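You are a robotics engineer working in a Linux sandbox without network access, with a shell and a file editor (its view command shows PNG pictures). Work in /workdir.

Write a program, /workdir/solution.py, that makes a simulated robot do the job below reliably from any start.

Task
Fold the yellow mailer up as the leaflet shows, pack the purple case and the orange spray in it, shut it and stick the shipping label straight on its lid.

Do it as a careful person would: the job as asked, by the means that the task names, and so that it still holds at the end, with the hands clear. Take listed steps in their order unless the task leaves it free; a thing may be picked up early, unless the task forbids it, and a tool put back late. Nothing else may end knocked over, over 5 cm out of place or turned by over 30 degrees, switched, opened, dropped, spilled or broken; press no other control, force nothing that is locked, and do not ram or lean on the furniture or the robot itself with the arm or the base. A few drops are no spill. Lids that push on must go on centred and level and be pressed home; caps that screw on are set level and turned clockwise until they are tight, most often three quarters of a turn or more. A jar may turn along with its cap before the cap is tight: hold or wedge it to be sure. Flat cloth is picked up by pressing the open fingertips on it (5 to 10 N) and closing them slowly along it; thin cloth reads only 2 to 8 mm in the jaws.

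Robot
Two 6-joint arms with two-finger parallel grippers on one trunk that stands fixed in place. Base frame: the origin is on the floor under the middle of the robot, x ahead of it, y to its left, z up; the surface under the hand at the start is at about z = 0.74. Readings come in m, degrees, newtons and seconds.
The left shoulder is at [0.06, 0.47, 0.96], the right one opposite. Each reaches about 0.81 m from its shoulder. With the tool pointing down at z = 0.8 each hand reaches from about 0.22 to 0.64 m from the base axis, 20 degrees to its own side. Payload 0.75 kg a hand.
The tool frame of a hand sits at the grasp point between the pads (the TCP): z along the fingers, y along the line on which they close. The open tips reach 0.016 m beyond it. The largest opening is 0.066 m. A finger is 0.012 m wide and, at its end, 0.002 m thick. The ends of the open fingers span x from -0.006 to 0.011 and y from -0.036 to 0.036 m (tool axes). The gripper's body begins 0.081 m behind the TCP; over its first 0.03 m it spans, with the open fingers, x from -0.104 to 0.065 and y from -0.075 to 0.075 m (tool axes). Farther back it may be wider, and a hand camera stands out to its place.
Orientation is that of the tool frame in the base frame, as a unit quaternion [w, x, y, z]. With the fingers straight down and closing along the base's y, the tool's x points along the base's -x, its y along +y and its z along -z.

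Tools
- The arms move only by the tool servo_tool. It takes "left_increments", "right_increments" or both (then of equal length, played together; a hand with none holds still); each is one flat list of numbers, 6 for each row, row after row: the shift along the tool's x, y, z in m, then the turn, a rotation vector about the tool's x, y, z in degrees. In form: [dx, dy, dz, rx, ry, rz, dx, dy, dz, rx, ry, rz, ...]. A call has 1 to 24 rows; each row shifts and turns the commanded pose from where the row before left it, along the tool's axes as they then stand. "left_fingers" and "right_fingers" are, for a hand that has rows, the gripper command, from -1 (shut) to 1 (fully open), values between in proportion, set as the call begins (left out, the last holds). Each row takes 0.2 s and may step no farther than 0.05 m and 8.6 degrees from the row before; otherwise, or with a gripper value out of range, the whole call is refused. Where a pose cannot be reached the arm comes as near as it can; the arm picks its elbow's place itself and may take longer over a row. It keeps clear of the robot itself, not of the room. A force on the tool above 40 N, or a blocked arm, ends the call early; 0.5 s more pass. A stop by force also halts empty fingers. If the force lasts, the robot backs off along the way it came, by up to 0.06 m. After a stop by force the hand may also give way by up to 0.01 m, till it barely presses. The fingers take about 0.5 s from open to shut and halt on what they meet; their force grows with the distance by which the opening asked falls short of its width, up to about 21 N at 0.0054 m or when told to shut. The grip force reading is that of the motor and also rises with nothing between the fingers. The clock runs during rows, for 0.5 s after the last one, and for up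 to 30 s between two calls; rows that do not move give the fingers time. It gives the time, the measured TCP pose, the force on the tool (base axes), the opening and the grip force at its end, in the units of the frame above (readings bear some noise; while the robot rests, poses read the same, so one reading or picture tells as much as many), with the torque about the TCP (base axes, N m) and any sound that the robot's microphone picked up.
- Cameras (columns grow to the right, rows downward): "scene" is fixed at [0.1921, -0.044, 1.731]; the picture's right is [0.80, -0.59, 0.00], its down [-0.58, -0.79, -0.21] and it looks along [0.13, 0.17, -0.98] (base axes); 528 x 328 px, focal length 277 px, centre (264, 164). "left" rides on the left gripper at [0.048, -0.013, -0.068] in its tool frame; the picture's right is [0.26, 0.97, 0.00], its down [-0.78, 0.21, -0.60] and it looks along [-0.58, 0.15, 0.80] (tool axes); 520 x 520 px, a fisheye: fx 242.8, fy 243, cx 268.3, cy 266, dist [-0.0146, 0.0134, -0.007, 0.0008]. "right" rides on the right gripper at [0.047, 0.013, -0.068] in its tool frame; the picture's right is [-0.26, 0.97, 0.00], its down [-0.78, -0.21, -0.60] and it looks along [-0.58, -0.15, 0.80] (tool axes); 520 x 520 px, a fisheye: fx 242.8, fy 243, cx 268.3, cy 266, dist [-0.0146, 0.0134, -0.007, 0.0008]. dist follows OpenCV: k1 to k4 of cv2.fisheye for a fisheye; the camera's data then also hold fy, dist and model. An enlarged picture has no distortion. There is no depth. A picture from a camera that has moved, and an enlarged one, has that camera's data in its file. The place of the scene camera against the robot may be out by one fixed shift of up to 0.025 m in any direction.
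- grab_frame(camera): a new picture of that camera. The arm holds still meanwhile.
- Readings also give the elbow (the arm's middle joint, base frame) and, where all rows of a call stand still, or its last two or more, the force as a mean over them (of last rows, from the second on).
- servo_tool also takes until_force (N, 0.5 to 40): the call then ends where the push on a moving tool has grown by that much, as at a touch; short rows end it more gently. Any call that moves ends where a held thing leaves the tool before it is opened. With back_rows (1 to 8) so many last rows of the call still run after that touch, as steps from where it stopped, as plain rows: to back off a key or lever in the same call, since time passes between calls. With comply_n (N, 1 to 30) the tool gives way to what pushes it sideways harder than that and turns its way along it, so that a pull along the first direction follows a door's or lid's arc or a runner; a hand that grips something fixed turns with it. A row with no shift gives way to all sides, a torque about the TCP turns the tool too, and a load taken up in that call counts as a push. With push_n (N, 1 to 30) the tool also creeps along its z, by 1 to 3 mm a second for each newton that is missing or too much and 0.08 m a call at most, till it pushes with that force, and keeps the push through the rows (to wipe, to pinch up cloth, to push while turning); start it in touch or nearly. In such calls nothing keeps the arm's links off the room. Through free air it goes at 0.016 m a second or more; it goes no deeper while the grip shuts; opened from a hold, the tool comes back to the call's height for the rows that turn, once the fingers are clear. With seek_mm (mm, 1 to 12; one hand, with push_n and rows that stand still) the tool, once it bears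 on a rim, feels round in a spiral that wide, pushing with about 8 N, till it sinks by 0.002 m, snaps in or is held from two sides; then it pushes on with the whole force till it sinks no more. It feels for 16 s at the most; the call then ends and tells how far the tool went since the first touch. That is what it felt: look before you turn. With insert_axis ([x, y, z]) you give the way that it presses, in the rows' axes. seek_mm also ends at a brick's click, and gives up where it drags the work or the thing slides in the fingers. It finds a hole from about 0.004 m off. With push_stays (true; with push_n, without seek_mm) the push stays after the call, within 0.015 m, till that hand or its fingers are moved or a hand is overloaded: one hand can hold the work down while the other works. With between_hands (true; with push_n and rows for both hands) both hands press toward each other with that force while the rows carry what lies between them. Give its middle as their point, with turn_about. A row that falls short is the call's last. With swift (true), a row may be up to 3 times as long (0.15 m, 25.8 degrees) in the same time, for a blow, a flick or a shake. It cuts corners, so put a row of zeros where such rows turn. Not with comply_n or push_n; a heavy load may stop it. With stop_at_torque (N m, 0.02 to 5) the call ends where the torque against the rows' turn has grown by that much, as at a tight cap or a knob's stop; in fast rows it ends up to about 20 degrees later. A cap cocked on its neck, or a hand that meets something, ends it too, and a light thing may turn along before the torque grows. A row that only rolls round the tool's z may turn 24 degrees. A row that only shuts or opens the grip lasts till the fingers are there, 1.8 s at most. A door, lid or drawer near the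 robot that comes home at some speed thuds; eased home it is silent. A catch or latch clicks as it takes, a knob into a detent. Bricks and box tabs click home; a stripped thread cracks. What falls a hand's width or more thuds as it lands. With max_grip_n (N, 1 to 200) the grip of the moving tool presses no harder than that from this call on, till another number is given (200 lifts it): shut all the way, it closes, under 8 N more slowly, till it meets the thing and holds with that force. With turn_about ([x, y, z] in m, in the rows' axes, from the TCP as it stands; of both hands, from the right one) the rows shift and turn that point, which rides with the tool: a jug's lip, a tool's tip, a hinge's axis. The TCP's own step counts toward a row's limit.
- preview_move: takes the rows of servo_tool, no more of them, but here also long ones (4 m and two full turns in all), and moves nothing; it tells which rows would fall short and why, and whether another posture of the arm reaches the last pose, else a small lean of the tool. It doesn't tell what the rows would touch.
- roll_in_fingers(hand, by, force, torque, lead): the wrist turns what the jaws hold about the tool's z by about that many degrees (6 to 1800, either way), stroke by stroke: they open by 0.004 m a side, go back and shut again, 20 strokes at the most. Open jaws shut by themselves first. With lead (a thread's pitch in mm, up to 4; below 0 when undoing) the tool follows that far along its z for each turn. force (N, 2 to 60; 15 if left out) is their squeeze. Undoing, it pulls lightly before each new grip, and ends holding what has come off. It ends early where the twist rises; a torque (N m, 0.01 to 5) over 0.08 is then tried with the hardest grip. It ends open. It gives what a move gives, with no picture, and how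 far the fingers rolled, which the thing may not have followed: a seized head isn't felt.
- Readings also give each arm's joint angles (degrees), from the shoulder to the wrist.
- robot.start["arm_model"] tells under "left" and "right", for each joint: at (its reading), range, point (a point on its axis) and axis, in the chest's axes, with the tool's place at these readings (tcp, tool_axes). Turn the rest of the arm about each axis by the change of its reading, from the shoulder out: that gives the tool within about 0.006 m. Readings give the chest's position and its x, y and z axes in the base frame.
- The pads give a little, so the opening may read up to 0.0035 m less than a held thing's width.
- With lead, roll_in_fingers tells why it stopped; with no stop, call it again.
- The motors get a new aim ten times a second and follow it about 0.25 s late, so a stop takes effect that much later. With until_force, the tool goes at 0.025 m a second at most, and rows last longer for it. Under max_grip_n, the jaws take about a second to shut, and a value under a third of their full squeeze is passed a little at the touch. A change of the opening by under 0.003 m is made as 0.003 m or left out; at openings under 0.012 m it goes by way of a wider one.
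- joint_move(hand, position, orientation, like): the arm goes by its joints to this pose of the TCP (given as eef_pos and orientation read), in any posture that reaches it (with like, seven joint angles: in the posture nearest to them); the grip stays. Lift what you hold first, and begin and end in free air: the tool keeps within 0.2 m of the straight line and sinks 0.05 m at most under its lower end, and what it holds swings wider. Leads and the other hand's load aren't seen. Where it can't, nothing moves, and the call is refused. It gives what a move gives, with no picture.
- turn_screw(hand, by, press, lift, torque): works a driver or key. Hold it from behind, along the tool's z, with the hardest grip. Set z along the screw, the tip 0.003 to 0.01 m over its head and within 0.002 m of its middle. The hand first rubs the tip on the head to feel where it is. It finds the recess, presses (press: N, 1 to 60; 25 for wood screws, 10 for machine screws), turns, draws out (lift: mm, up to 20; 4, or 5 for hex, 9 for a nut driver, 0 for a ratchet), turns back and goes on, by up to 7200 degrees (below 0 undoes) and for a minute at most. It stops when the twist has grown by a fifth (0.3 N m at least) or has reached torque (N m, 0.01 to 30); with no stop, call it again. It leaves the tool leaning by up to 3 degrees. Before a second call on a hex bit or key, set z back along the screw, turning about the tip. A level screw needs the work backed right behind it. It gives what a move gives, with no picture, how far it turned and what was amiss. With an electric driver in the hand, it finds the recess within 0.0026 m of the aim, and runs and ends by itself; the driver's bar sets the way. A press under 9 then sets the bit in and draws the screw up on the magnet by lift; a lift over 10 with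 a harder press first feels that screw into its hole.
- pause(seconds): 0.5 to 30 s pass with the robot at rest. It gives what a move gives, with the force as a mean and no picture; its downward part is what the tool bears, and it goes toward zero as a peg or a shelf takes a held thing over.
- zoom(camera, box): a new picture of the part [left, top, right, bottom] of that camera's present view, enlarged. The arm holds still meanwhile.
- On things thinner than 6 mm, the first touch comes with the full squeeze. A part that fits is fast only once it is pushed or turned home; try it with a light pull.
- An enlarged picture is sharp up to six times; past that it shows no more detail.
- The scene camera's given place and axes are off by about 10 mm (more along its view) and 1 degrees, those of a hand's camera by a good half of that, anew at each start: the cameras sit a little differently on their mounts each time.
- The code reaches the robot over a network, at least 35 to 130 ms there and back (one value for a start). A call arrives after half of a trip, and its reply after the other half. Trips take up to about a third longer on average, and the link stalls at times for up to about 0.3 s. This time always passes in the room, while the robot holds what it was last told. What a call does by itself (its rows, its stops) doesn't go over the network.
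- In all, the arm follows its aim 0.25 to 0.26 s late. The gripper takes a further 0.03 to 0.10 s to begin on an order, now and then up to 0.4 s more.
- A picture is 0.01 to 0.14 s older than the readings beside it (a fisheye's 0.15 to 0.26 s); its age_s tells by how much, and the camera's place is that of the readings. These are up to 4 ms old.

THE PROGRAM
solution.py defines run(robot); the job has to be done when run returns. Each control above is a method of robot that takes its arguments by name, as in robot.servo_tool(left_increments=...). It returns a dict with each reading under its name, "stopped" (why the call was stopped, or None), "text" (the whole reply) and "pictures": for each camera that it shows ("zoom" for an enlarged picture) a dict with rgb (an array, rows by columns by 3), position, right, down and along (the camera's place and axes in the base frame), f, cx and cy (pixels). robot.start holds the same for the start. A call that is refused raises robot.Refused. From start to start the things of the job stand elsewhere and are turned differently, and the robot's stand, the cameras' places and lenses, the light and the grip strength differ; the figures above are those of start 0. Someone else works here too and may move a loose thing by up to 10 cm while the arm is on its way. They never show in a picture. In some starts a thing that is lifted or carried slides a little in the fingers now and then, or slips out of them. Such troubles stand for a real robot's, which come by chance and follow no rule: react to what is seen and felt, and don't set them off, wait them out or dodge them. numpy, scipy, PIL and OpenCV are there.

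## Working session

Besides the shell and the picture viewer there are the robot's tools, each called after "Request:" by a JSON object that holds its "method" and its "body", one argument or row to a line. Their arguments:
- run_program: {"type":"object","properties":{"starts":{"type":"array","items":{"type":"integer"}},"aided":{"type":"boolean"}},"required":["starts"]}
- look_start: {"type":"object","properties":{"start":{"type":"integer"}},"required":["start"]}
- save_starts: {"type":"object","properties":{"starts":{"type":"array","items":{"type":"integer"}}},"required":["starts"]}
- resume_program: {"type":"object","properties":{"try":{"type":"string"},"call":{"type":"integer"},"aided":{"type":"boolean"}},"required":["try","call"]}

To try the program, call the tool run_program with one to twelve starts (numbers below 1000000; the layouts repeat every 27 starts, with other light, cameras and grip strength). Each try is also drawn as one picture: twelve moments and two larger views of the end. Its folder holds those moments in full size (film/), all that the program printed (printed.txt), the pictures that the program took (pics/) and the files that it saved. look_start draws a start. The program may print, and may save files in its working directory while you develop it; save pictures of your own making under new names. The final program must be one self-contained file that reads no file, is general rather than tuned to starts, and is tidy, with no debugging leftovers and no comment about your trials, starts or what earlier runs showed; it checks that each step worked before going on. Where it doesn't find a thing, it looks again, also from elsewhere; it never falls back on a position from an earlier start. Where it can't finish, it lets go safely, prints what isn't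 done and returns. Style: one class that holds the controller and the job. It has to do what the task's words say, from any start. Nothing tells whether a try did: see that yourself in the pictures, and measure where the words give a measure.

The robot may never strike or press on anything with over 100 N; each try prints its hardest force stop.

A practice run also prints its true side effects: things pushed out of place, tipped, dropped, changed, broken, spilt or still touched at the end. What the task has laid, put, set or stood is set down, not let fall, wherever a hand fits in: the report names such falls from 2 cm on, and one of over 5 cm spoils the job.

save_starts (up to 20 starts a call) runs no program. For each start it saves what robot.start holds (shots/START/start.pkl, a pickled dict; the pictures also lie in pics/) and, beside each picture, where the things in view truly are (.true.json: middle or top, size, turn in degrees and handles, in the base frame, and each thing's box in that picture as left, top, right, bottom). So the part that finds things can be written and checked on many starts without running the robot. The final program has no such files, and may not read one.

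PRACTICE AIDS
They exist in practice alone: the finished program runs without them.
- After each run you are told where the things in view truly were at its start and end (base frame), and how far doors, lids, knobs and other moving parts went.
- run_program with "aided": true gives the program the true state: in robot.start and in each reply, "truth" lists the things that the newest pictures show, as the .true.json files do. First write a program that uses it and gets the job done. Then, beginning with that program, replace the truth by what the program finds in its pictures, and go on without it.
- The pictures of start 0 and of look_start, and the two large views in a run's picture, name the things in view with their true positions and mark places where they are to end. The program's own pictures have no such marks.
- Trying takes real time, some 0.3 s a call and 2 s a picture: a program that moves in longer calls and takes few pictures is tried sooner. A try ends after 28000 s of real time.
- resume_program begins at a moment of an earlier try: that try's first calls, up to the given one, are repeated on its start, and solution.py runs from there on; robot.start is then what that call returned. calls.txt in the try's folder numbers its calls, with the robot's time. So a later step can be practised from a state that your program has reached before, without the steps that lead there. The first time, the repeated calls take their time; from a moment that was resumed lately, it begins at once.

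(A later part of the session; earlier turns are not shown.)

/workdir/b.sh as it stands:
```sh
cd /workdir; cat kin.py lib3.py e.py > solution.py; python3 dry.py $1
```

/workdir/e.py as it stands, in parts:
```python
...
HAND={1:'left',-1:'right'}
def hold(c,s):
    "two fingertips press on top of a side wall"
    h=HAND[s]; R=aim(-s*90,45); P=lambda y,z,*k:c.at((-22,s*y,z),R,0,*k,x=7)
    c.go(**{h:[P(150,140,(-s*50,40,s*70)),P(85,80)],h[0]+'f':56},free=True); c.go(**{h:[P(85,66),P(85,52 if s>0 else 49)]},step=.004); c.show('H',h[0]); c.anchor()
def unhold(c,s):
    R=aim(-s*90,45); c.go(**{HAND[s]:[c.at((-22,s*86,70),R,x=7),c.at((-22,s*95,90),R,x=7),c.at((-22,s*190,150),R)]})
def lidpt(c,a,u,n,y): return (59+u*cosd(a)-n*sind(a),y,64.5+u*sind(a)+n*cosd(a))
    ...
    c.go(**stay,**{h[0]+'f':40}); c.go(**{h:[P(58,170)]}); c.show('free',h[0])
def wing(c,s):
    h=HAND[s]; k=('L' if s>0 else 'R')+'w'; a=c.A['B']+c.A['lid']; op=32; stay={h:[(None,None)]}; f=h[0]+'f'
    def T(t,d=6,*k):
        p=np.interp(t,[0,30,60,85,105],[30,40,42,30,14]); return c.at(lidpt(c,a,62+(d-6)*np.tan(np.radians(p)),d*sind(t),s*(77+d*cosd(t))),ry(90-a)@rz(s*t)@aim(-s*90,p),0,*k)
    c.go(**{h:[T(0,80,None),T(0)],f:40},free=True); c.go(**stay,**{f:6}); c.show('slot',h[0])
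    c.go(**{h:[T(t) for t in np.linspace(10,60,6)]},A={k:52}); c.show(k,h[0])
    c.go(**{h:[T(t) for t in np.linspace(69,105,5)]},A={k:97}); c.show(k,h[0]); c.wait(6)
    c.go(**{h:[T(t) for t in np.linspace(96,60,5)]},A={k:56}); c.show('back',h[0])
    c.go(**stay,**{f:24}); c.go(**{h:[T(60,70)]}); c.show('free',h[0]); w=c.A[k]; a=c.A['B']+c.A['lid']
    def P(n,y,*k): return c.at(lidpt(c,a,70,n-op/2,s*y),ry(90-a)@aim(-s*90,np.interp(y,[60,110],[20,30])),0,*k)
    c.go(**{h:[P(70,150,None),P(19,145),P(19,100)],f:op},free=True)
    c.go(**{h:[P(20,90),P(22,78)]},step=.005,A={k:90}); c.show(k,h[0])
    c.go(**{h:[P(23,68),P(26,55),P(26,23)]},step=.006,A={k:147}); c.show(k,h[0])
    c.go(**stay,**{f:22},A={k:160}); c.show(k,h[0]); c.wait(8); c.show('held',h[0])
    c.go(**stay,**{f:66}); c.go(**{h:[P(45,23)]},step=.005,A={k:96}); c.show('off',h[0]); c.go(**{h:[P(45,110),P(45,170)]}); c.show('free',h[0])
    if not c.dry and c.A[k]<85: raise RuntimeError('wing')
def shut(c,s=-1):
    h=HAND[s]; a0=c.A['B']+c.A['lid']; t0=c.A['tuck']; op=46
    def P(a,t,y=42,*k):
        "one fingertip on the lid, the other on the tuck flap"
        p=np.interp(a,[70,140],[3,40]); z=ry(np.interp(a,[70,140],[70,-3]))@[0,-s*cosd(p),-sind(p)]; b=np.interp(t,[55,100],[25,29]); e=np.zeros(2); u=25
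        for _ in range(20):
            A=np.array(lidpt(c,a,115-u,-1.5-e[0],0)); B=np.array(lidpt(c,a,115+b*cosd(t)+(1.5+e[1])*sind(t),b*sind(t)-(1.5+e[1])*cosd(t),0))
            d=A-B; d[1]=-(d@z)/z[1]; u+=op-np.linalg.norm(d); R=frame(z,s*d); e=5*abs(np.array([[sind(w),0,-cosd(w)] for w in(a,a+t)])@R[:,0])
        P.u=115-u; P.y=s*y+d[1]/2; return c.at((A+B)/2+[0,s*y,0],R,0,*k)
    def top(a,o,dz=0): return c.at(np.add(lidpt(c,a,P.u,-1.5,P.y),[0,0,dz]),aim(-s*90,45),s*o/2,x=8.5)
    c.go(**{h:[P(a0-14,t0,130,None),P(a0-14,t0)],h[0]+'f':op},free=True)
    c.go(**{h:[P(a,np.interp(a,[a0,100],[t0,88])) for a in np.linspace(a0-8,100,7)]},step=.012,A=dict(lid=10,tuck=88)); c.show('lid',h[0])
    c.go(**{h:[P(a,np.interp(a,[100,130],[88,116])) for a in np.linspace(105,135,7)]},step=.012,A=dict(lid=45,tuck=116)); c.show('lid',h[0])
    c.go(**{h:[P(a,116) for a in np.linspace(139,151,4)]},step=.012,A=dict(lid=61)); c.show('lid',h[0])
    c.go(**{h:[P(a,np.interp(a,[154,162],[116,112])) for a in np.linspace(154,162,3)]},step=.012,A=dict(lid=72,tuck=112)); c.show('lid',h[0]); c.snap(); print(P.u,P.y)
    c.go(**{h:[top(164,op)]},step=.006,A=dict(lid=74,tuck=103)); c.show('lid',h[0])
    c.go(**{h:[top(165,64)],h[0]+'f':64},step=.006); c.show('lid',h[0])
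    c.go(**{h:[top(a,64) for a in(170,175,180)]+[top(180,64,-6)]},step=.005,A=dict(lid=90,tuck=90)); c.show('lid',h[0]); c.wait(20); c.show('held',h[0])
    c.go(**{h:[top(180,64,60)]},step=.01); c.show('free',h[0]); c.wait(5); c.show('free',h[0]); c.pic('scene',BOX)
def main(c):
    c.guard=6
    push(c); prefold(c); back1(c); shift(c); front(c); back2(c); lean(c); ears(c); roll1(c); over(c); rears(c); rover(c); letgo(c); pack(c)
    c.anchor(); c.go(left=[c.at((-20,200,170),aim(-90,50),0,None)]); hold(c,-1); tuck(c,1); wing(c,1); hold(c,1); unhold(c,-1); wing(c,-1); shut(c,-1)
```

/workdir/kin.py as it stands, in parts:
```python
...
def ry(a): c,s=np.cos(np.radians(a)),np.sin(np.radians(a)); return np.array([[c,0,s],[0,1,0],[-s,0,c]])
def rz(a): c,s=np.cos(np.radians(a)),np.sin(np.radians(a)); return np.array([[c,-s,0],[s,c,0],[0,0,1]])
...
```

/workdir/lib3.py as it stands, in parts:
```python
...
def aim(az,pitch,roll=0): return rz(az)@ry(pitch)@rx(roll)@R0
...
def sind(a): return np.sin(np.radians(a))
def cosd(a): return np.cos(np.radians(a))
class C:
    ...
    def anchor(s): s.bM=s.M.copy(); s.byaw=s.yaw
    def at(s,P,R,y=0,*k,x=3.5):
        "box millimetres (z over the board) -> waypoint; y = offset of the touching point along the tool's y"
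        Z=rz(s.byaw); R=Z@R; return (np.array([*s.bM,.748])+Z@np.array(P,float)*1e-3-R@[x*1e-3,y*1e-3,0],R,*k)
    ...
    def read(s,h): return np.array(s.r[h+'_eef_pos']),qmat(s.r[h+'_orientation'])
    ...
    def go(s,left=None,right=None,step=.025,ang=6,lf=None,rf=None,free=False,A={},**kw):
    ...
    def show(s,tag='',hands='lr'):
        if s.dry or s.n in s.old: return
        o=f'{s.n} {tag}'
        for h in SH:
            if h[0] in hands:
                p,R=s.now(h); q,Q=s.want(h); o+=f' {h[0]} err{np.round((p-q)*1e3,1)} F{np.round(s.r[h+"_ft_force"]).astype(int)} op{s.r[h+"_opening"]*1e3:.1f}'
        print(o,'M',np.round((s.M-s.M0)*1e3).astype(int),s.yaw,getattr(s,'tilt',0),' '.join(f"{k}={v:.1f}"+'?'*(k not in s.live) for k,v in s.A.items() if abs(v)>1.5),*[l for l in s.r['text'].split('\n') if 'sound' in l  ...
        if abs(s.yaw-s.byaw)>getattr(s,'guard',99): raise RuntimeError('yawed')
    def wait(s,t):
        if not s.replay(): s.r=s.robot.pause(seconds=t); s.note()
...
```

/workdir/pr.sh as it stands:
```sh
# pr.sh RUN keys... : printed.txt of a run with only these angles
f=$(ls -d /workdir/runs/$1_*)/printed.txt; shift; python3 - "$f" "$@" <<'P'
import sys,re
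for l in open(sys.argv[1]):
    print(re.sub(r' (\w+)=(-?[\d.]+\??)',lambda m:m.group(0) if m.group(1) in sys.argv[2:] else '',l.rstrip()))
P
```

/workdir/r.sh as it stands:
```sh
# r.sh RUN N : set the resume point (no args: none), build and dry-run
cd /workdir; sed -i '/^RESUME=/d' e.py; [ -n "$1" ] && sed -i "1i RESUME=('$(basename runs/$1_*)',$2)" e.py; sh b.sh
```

```bash
cd /workdir; sh pr.sh 057 Rt | head -1; python3 - <<'E'
s=open('e.py').read()
a=s.index("def wing(c,s):"); b=s.index("def shut(")
s=s[:a]+'''def wing(c,s):
    h=HAND[s]; k=('L' if s>0 else 'R')+'w'; a=c.A['B']+c.A['lid']; stay={h:[(None,None)]}; f=h[0]+'f'
    def T(t,d=6,*k):
        p=np.interp(t,[0,30,60,85,105],[30,40,42,30,14]); return c.at(lidpt(c,a,62+(d-6)*np.tan(np.radians(p)),d*sind(t),s*(77+d*cosd(t))),ry(90-a)@rz(s*t)@aim(-s*90,p),0,*k)
    c.go(**{h:[T(0,80,None),T(0)],f:40},free=True); c.go(**stay,**{f:6}); c.show('slot',h[0])
    c.go(**{h:[T(t) for t in np.linspace(10,60,6)]},A={k:52}); c.show(k,h[0])
    c.go(**{h:[T(t) for t in np.linspace(69,105,5)]},A={k:97}); c.show(k,h[0]); c.wait(6)
    c.go(**{h:[T(t) for t in np.linspace(96,60,5)]},A={k:56}); c.show('back',h[0])
    c.go(**stay,**{f:24}); c.go(**{h:[T(60,70)]}); c.show('free',h[0])
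def wings(c):
    c.anchor(); a=c.A['B']+c.A['lid']; op=34; stay=dict(left=[(None,None)],right=[(None,None)]); both=lambda v:dict(Lw=v,Rw=v)
    def P(*way): return {HAND[s]:[c.at(lidpt(c,a,68,w[0]-op/2,s*w[1]),ry(90-a)@aim(-s*90,np.interp(w[1],[60,110],[20,30])),0,*w[2:]) for w in way] for s in HAND}
    c.go(**P((70,150,None),(21,145),(21,104)),lf=op,rf=op,free=True)
    c.go(**P((22,90),(24,78)),step=.005,A=both(90)); c.show('wings')
    c.go(**P((25,68),(28,55),(28,23)),step=.006,A=both(147)); c.show('wings')
    c.go(**stay,lf=23,rf=23,A=both(160)); c.show('wings'); c.wait(8)
    c.go(**stay,lf=66,rf=66); c.go(**P((46,23)),step=.005,A=both(96)); c.show('off'); c.go(**P((46,110),(46,170))); c.show('free')
    if not c.dry and min(c.A['Lw'],c.A['Rw'])<85: raise RuntimeError('wing')
'''+s[b:]
s=s.replace("P(85,66),P(85,52 if s>0 else 49)]","P(85,66),P(90 if s>0 else 88,52 if s>0 else 49)]")
s=s.replace("wing(c,1); hold(c,1); unhold(c,-1); wing(c,-1); shut(c,-1)","wing(c,1); hold(c,1); unhold(c,-1); wing(c,-1); unhold(c,1); wings(c); hold(c,1); shut(c,-1)")
open('e.py','w').write(s)
E
sh r.sh 058 216 | cut -c1-200 | grep -v touch | grep -v '[0-9]\]} | $'
```

```text
199 H r err[ 1.3  5.6 17.4] F[-3 -8 18] op55.8 M [84 15] 1.0 0 Rt=79.9
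217 J {'l': [-25, 18, 126, -79, 40, 126]} | r.f/F=3 r.f/Rfe=-1 r.f/Ro=-1 r.f/Rt=-1 r.f/Ri=0 r.f/Rbe=2
218 J {'l': [-24, 23, 126, -84, 39, 134]} | l.f/Lt=-1 l.f/Lo=-1 l.f/Li=-1 l.f/F=1 l.f/Lfe=-1 l.f/Lbe=4
221 J {'r': [33, 50, 66, 72, 62, -81]} | r.f/lid=3 r.f/Rw=1
222 J {'r': [50, 39, 69, -3, 42, 29]} dqr=12 | r.f/Rw=-1
228 J {'l': [-5, 4, 128, -60, 57, 120]} | l.f/Lw=5
229 J {'l': [-10, 35, 96, -72, 73, 105], 'r': [31, 47, 72, 74, 63, -85]} | r.f/Rw=6
230 J {'l': [-12, 36, 98, -80, 71, 108], 'r': [33, 48, 72, 82, 61, -89]} | l.f/Lw=-1 r.f/Rw=-1
231 J {'l': [-18, 38, 96, -87, 68, 109], 'r': [38, 54, 63, 86, 57, -87]} | l.f/lid=4 r.f/lid=4
232 J {'l': [-18, 38, 96, -87, 68, 109], 'r': [38, 54, 63, 86, 57, -87]} | l.f/lid=-1 l.f/tuck=5 r.f/lid=-1 r.f/tuck=5
235 J {'l': [-19, 35, 100, -88, 67, 111], 'r': [39, 51, 68, 88, 56, -89]} | l.f/lid=2 r.f/lid=3
236 J {'l': [-1, 29, 104, -67, 77, 109], 'r': [26, 37, 89, 74, 65, -93]} | l.f/Lw=4 r.f/Rw=4
238 J {'l': [-23, 23, 125, -82, 40, 133]} | l.f/Lt=-1 l.f/Lo=-1 l.f/Li=-1 l.f/Lfe=-1 l.f/F=4 l.f/Lbe=4
240 J {'r': [38, 46, 75, 91, 63, -80]} | r.f/tuck=-0 r.f/lid=-0
243 J {'r': [51, 37, 93, 79, 30, -138]} | r.f/Rw=5
79.29099199393704 -33.80842088667143
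246 J {'r': [54, 39, 89, 65, 30, -87]} | l.f/Lw=6 r.f/spray=1
```

```bash
cd /workdir; sed -i 's/P(90 if s>0 else 88,52/P(90,52/' e.py; sh b.sh >/dev/null
```

```text
(no output)
```

Request:
{"method": "resume_program", "body": {
  "try": "058_start0",
  "call": 216,
  "aided": true
}}

```text
start 0: the program ran to its end; ended at 566 s after 15 calls; force stops 0; side effects: order box lid is still touched; picture: runs/061_start0/film.png
truly, at the start (base frame, m): yellow mailer middle [0.3, 0.076, 0.749], turned -90.0 degrees; purple case middle [0.306, 0.376, 0.759], turned -174.0 degrees; yellow mailer inside top [0.304, 0.076, 0.751], turned -90.0 degrees; orange spray middle [0.539, 0.348, 0.765], turned -96.0 degrees; shipping label middle [0.41, -0.236, 0.823], turned -90.0 degrees; yellow mailer right back ear middle [0.389, -0.035, 0.749], turned to 0.0 degrees (shut 90.0, open 0.0); yellow mailer right outer wall middle [0.3, -0.044, 0.749], turned to 0.0 degrees (shut 90.0, open 0.0); yellow mailer right wall top middle [0.3, -0.079, 0.749], turned to -0.0 degrees (shut 90.0, open 0.0); yellow mailer right inner wall middle [0.3, -0.113, 0.749], turned to -0.0 degrees (shut 90.0, open 0.0); yellow mailer back wall middle [0.391, 0.076, 0.749], turned to -0.0 degrees (shut 90.0, open 0.0); packing board middle [0.392, 0.076, 0.744], turned -90.0 degrees; yellow mailer right lid wing middle [0.48, -0.024, 0.749], turned to 0.0 degrees (shut 90.0, open 0.0); yellow mailer right front ear middle [0.211, -0.035, 0.749], turned to -0.0 degrees (shut 90.0, open 0.0); yellow mailer lid middle [0.479, 0.076, 0.749], turned to 0.0 degrees (shut 90.0, open 0.0); yellow mailer front wall middle [0.21, 0.076, 0.749], turned to 0.0 degrees (shut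 90.0, open 0.0); label feeder middle [0.453, -0.236, 0.785], turned -90.0 degrees
truly, at the end (base frame, m): yellow mailer middle [0.339, 0.075, 0.749], turned -102.0 degrees; purple case middle [0.337, 0.077, 0.762], turned 167.0 degrees; yellow mailer inside top [0.343, 0.074, 0.751], turned -102.0 degrees; orange spray middle [0.329, 0.076, 0.79], turned 167.0 degrees; shipping label middle [0.411, -0.236, 0.823], turned -90.0 degrees; yellow mailer lid middle [0.413, 0.059, 0.867], turned to -17.8 degrees (shut 90.0, open 0.0); yellow mailer left lid wing middle [0.414, 0.15, 0.874], turned to 56.7 degrees (shut 90.0, open 0.0); yellow mailer tuck flap middle [0.414, 0.059, 0.945], turned to 53.0 degrees (shut 90.0, open 0.0); yellow mailer right lid wing middle [0.376, -0.026, 0.874], turned to 55.0 degrees (shut 90.0, open 0.0); yellow mailer back wall middle [0.396, 0.062, 0.781], turned to 90.4 degrees (shut 90.0, open 0.0); yellow mailer left wall top middle [0.357, 0.158, 0.812], turned to 91.9 degrees (shut 90.0, open 0.0); yellow mailer left inner wall middle [0.356, 0.154, 0.781], turned to 87.4 degrees (shut 90.0, open 0.0); yellow mailer left outer wall middle [0.357, 0.161, 0.781], turned to 89.6 degrees (shut 90.0, open 0.0); packing board middle [0.393, 0.076, 0.744], turned -90.0 degrees; yellow mailer right back ear middle [0.353, -0.015, 0.779], turned to 89.5 degrees (shut 90.0, open 0.0); yellow mailer right wall top middle [0.321, -0.008, 0.813], turned to 80.4 degrees (shut 90.0, open 0.0)
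truly, parts that move: yellow mailer right back ear turns from 90 (shut) to 0 (open) degrees: 0 at the start, 0 to 90 on the way, 89.5 at the end; yellow mailer right outer wall turns from 90 (shut) to 0 (open) degrees: 0 at the start, 0 to 90.4 on the way, 89.6 at the end; yellow mailer right wall top turns from 90 (shut) to 0 (open) degrees: -0 at the start, -0 to 80.4 on the way, 80.4 at the end; yellow mailer right inner wall turns from 90 (shut) to 0 (open) degrees: -0 at the start, -0 to 99 on the way, 98.9 at the end; yellow mailer back wall turns from 90 (shut) to 0 (open) degrees: -0 at the start, -0 to 90.4 on the way, 90.4 at the end; yellow mailer right lid wing turns from 90 (shut) to 0 (open) degrees: 0 at the start, -1.3 to 96.3 on the way, 55 at the end; yellow mailer right front ear turns from 90 (shut) to 0 (open) degrees: -0 at the start, -0 to 90 on the way, 89.9 at the end; yellow mailer lid turns from 90 (shut) to 0 (open) degrees: 0 at the start, -22.4 to 0 on the way, -17.8 at the end
218 H l err[ 5.6 -5.6 15.9] F[-1 -1 17] op55.8 M [86 17] 0.0 0 Lw=56.8 Lbe=89.5? Rbe=89.9 lid=-20.5? B=90.0 Ro=90.3 Rt=80.3 Lo=90.4 Lt=89.3 Li=90.9 F=89.4 Rfe=89.9 tuck=53.2? Lfe=90.0 Ri=99.0
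221 slot r err[-0.6  1.4 -1.5] F[-12  -9   2] op5.0 M [86 17] 0.0 0 Lw=56.8 Lbe=89.5? Rbe=89.5 lid=-19.4 B=90.0 Ro=90.3? Rt=80.4 Lo=90.4 Lt=89.4 Li=90.9 F=89.5 Rfe=89.9? tuck=53.2 Lfe=90.0 Ri=99.0?
222 Rw r err[-0.   2.1  3.4] F[-12 -15   0] op5.9 M [86 17] -1.0 2 Lw=56.7 Lbe=89.5? Rbe=89.5 Rw=48.7 lid=-19.3 B=90.0 Ro=90.3? Rt=80.4 Lo=89.5 Lt=91.2 Li=88.1 F=89.5 Rfe=89.9? tuck=53.1 Lfe=89.5 Ri=99.0?
223 Rw r err[1.3 1.  2.6] F[-10 -23   1] op5.3 M [85 17] -1.0 1 Lw=56.7 Lbe=89.5? Rbe=89.5 Rw=95.9 lid=-19.5 B=90.0 Ro=90.3? Rt=80.4 Lo=89.6 Lt=91.2 Li=88.1 F=89.5 Rfe=89.9? tuck=53.1 Lfe=89.5 Ri=99.0?
225 back r err[-0.2  2.2  2.8] F[ 3  3 -5] op5.0 M [85 18] -1.0 1 Lw=56.6 Lbe=89.5? Rbe=89.5 Rw=55.8 lid=-22.3 B=90.0 Ro=90.3? Rt=80.4 Lo=89.6 Lt=92.7 Li=87.7 F=89.5 Rfe=89.9? tuck=53.1 Lfe=89.5 Ri=99.0?
227 free r err[1.8 2.3 2.2] F[11 13  0] op24.1 M [84 18] -1.0 1 Lw=56.6 Lbe=89.5? Rbe=89.5? Rw=55.3 lid=-22.4 B=90.1 Ro=90.3? Rt=80.4? Lo=89.6 Lt=92.7 Li=87.6 F=89.5 Rfe=89.9? tuck=53.1 Lfe=89.5 Ri=99.0?
230 wings l err[ 0.4 -0.6  2.5] F[4 3 3] op33.7 r err[ 0.9 -1.   0.1] F[-9 -8  4] op34.0 M [63 19] -2.0 0 Lw=57.1 Lbe=89.5? Rbe=89.5 Rw=55.4 lid=-16.5 B=90.2 Ro=89.6? Rt=80.4 Lo=89.6 Lt=91.9 Li=87.4 F=89.4? Rfe=89.9? tuck=53.1 Lfe=89.5? Ri=98.9
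231 wings l err[1.4 1.4 1.8] F[-9  6  5] op33.7 r err[ 1.5 -2.1  1.2] F[-14 -14   5] op34.0 M [39 -1] -12.0 0 Lw=56.7 Lbe=89.5? Rbe=89.5 Rw=55.0 lid=-17.8 B=90.4 Ro=89.6? Rt=80.4 Lo=89.6 Lt=91.9 Li=87.4 F=89.4? Rfe=89.9? tuck=53.0 Lfe=89.5? Ri=98.9?
ERR yawed
```

```bash
cd /workdir
python3 - <<'E'
s=open('e.py').read()
a=s.index("def wings(c):"); b=s.index("def shut(")
s=s[:a]+'''    a=c.A['B']+c.A['lid']
    def P(n,y,*k): return c.at(lidpt(c,a,68,n,s*y),ry(90-a)@aim(-s*90,np.interp(y,[60,110],[20,30])),0,*k)
    c.go(**{h:[P(50,150,None),P(10,145),P(10,108)],f:44},free=True)
    c.go(**{h:[P(12,92),P(14,78),P(14,64)]},step=.005,A={k:106}); c.show(k,h[0])
    c.go(**stay,**{f:36}); c.go(**{h:[P(14,23)]},step=.006,A={k:142}); c.show(k,h[0])
    c.go(**stay,**{f:22},A={k:160}); c.show(k,h[0]); c.wait(8)
    c.go(**stay,**{f:66}); c.go(**{h:[P(30,23)]},step=.005,A={k:96}); c.go(**{h:[P(30,110),P(30,170)]}); c.show('free',h[0])
    if not c.dry and c.A[k]<85: raise RuntimeError('wing')
'''+s[b:]
s=s.replace("P(90,52 if s>0 else 49)","P(91,47 if s>0 else 48)")
s=s.replace("wing(c,-1); unhold(c,1); wings(c); hold(c,1); shut","wing(c,-1); shut")
open('e.py','w').write(s)
E
sh r.sh 058 216 | cut -c1-200 | grep -v touch | grep -v '[0-9]\]} | $' | head -8
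```

```text
217 J {'l': [-9, 32, 99, -72, 71, 105]} | r.f/F=3 r.f/Rfe=-1 r.f/Ro=-1 r.f/Rt=-1 r.f/Ri=0 r.f/Rbe=2 l.f/Lw=1
218 J {'l': [-14, 35, 101, -85, 70, 112]} | l.f/Lw=-1 l.f/lid=3
219 J {'l': [-14, 35, 101, -85, 70, 112]} | l.f/lid=-1
220 J {'l': [-19, 37, 98, -89, 67, 110]} | l.f/tuck=6
221 J {'l': [-19, 37, 98, -89, 67, 110]} | l.f/tuck=-0
224 J {'l': [-19, 34, 102, -90, 66, 112]} | l.f/lid=-1 l.f/tuck=5 l.f/Lw=4
225 J {'l': [-2, 28, 106, -68, 76, 110]} | l.f/Lw=-0
227 J {'l': [-24, 23, 126, -85, 39, 135]} | l.f/Lt=-1 l.f/Lo=-1 l.f/Li=-1 l.f/F=-0 l.f/Lfe=-1 l.f/Lbe=2
```

Request:
{"method": "resume_program", "body": {
  "try": "058_start0",
  "call": 216,
  "aided": true
}}

```text
start 0: the program ran to its end; ended at 654 s after 42 calls; force stops 0; side effects: order box flap is still touched; order box left roll is still touched; order box left dust is still touched; picture: runs/062_start0/film.png
truly, at the start (base frame, m): yellow mailer middle [0.3, 0.076, 0.749], turned -90.0 degrees; purple case middle [0.306, 0.376, 0.759], turned -174.0 degrees; yellow mailer inside top [0.304, 0.076, 0.751], turned -90.0 degrees; orange spray middle [0.539, 0.348, 0.765], turned -96.0 degrees; shipping label middle [0.41, -0.236, 0.823], turned -90.0 degrees; yellow mailer right back ear middle [0.389, -0.035, 0.749], turned to 0.0 degrees (shut 90.0, open 0.0); yellow mailer right outer wall middle [0.3, -0.044, 0.749], turned to 0.0 degrees (shut 90.0, open 0.0); yellow mailer right wall top middle [0.3, -0.079, 0.749], turned to -0.0 degrees (shut 90.0, open 0.0); yellow mailer right inner wall middle [0.3, -0.113, 0.749], turned to -0.0 degrees (shut 90.0, open 0.0); yellow mailer back wall middle [0.391, 0.076, 0.749], turned to -0.0 degrees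 (shut 90.0, open 0.0); packing board middle [0.392, 0.076, 0.744], turned -90.0 degrees; yellow mailer right lid wing middle [0.48, -0.024, 0.749], turned to 0.0 degrees (shut 90.0, open 0.0); yellow mailer right front ear middle [0.211, -0.035, 0.749], turned to -0.0 degrees (shut 90.0, open 0.0); yellow mailer lid middle [0.479, 0.076, 0.749], turned to 0.0 degrees (shut 90.0, open 0.0); yellow mailer front wall middle [0.21, 0.076, 0.749], turned to 0.0 degrees (shut 90.0, open 0.0); label feeder middle [0.453, -0.236, 0.785], turned -90.0 degrees
truly, at the end (base frame, m): yellow mailer middle [0.386, 0.099, 0.749], turned -91.0 degrees; purple case middle [0.384, 0.1, 0.762], turned 179.0 degrees; yellow mailer inside top [0.39, 0.099, 0.751], turned -91.0 degrees; orange spray middle [0.378, 0.085, 0.79], turned 179.0 degrees; shipping label middle [0.411, -0.235, 0.823], turned -90.0 degrees; yellow mailer left wall top middle [0.387, 0.184, 0.812], turned to 95.3 degrees (shut 90.0, open 0.0); yellow mailer left lid wing middle [0.386, 0.159, 0.82], turned to 136.2 degrees (shut 90.0, open 0.0); yellow mailer left inner wall middle [0.387, 0.181, 0.781], turned to 84.5 degrees (shut 90.0, open 0.0); yellow mailer left outer wall middle [0.387, 0.188, 0.781], turned to 89.5 degrees (shut 90.0, open 0.0); yellow mailer tuck flap middle [0.34, 0.099, 0.83], turned to 113.5 degrees (shut 90.0, open 0.0); yellow mailer lid middle [0.392, 0.099, 0.835], turned to 66.5 degrees (shut 90.0, open 0.0); yellow mailer right lid wing middle [0.381, 0.024, 0.814], turned to 94.9 degrees (shut 90.0, open 0.0); yellow mailer front wall middle [0.327, 0.1, 0.781], turned to 89.7 degrees (shut 90.0, open 0.0); yellow mailer right wall top middle [0.385, 0.014, 0.813], turned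 to 80.9 degrees (shut 90.0, open 0.0); yellow mailer back wall middle [0.445, 0.098, 0.781], turned to 90.3 degrees (shut 90.0, open 0.0); yellow mailer right front ear middle [0.352, 0.014, 0.78], turned to 89.5 degrees (shut 90.0, open 0.0)
truly, parts that move: yellow mailer right back ear turns from 90 (shut) to 0 (open) degrees: 0 at the start, 0 to 90 on the way, 89.5 at the end; yellow mailer right outer wall turns from 90 (shut) to 0 (open) degrees: 0 at the start, 0 to 90.4 on the way, 90.2 at the end; yellow mailer right wall top turns from 90 (shut) to 0 (open) degrees: -0 at the start, -0 to 80.9 on the way, 80.9 at the end; yellow mailer right inner wall turns from 90 (shut) to 0 (open) degrees: -0 at the start, -0 to 99 on the way, 98.4 at the end; yellow mailer back wall turns from 90 (shut) to 0 (open) degrees: -0 at the start, -0 to 90.9 on the way, 90.3 at the end; yellow mailer right lid wing turns from 90 (shut) to 0 (open) degrees: 0 at the start, -1.3 to 159.8 on the way, 94.9 at the end; yellow mailer right front ear turns from 90 (shut) to 0 (open) degrees: -0 at the start, -0 to 90 on the way, 89.5 at the end; yellow mailer lid turns from 90 (shut) to 0 (open) degrees: 0 at the start, -25.4 to 67 on the way, 66.5 at the end
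Ro=90.2? Rt=80.8 Lo=89.6 Lt=95.0 Li=85.1 F=89.6 Rfe=89.8? tuck=52.5? Lfe=89.5 Ri=98.6?
247 lid r err[1.2 0.7 6.4] F[14  9 -4] op46.2 M [86 23] 0.0 0 Lw=96.1 Lbe=89.5? Rbe=89.5? Rw=95.0 lid=12.4 B=90.3 Ro=90.2? Rt=80.8 Lo=89.6 Lt=95.0 Li=85.0 F=89.6 Rfe=89.8? tuck=67.1 Lfe=89.5 Ri=98.6?
248 lid r err[-0.6  3.   9.5] F[ 9 10 -1] op46.5 M [86 23] 0.0 0 Lw=105.0 Lbe=89.5? Rbe=89.5? Rw=95.0 lid=42.5 B=90.5 Ro=90.2? Rt=80.8 Lo=89.6 Lt=95.0 Li=85.0 F=89.7 Rfe=89.8? tuck=102.3 Lfe=89.5 Ri=98.5
249 lid r err[-3.   3.6  4.4] F[1 2 5] op48.2 M [86 23] 0.0 0 Lw=112.7 Lbe=89.5? Rbe=89.5? Rw=95.0 lid=57.0 B=91.1 Ro=90.2? Rt=80.8 Lo=89.6 Lt=95.0 Li=85.0 F=89.4 Rfe=89.5 tuck=105.5 Lfe=89.5 Ri=98.4
250 STOP l err[ 6.4 -7.2 17.3] F[1 0 2] op56.1 r err[ 6.2  3.3 16.2] F[-1 -3  1] op45.2 M [86 23] 0.0 0 Lw=115.3 Lbe=89.5? Rbe=89.5? Rw=95.0 lid=59.5 B=91.1 Ro=90.2? Rt=80.9 Lo=89.6 Lt=95.0 Li=85.0 F=89.4 Rfe=89.5 tuck=110.4 Lfe=89.5 Ri=98.4
STOP stopped in row 2 (right hand): the held thing left the tool; the commanded pose is now the measured one
251 lid r err[3.8 1.7 7.8] F[2 2 7] op44.9 M [86 23] 0.0 0 Lw=120.4 Lbe=89.5? Rbe=89.5? Rw=95.0 lid=63.6 B=90.9 Ro=90.2? Rt=80.9 Lo=89.6 Lt=95.0 Li=85.0 F=89.4 Rfe=89.5 tuck=115.5 Lfe=89.5 Ri=98.4
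79.29099199393704 -33.80842088667143
252 lid r err[ 9.4 -0.4  7.6] F[-3 -9  6] op45.5 M [86 23] 0.0 0 Lw=120.5 Lbe=89.5? Rbe=89.5? Rw=95.0 lid=64.0 B=91.2 Ro=90.2? Rt=80.9 Lo=89.6 Lt=95.1 Li=84.9 F=89.4 Rfe=89.5 tuck=115.3 Lfe=89.5 Ri=98.4
253 lid r err[7.3 0.5 9.9] F[12 11 -2] op64.0 M [86 23] 0.0 0 Lw=120.5 Lbe=89.5? Rbe=89.5? Rw=95.0 lid=64.0 B=91.2 Ro=90.2? Rt=80.9 Lo=89.6 Lt=95.1 Li=84.9 F=89.7 Rfe=89.5 tuck=115.3 Lfe=89.5 Ri=98.4?
254 lid r err[14.2  4.4 32.4] F[ 3 -3 21] op64.0 M [86 23] 0.0 0 Lw=121.4 Lbe=89.5? Rbe=89.5? Rw=95.0 lid=65.2 B=90.5 Ro=90.2? Rt=80.9 Lo=89.5 Lt=95.3 Li=84.7 F=89.7 Rfe=89.5 tuck=114.5 Lfe=89.5 Ri=98.4?
255 held r err[13.6  4.8 30.7] F[ 2 -2 19] op64.4 M [86 23] -1.0 0 Lw=133.8 Lbe=89.5? Rbe=89.5? Rw=94.9 lid=67.0 B=90.0 Ro=90.2? Rt=80.9 Lo=89.5 Lt=95.4 Li=84.5 F=89.7 Rfe=89.5 tuck=113.5 Lfe=89.5 Ri=98.4?
256 free r err[ 1.9 -0.8  0.1] F[-1 -1 -8] op63.7 M [86 23] -1.0 0 Lw=136.2 Lbe=89.5? Rbe=89.5? Rw=94.9 lid=66.8 B=90.2 Ro=90.2? Rt=80.9 Lo=89.4 Lt=95.4 Li=84.5 F=89.7 Rfe=89.5 tuck=113.5 Lfe=89.5 Ri=98.4?
257 free r err[1.8 0.3 4.1] F[ 2  3 -6] op63.7 M [86 23] -1.0 0 Lw=136.2 Lbe=89.5? Rbe=89.5? Rw=94.9 lid=66.5 B=90.3 Ro=90.2? Rt=80.9 Lo=89.5 Lt=95.3 Li=84.5 F=89.7 Rfe=89.5? tuck=113.5 Lfe=89.5 Ri=98.4?
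```

```bash
cd /workdir && wc -l kin.py lib3.py e.py geo.py vis.py
```

```text
   44 kin.py
  179 lib3.py
  254 e.py
   95 geo.py
   60 vis.py
  632 total
```

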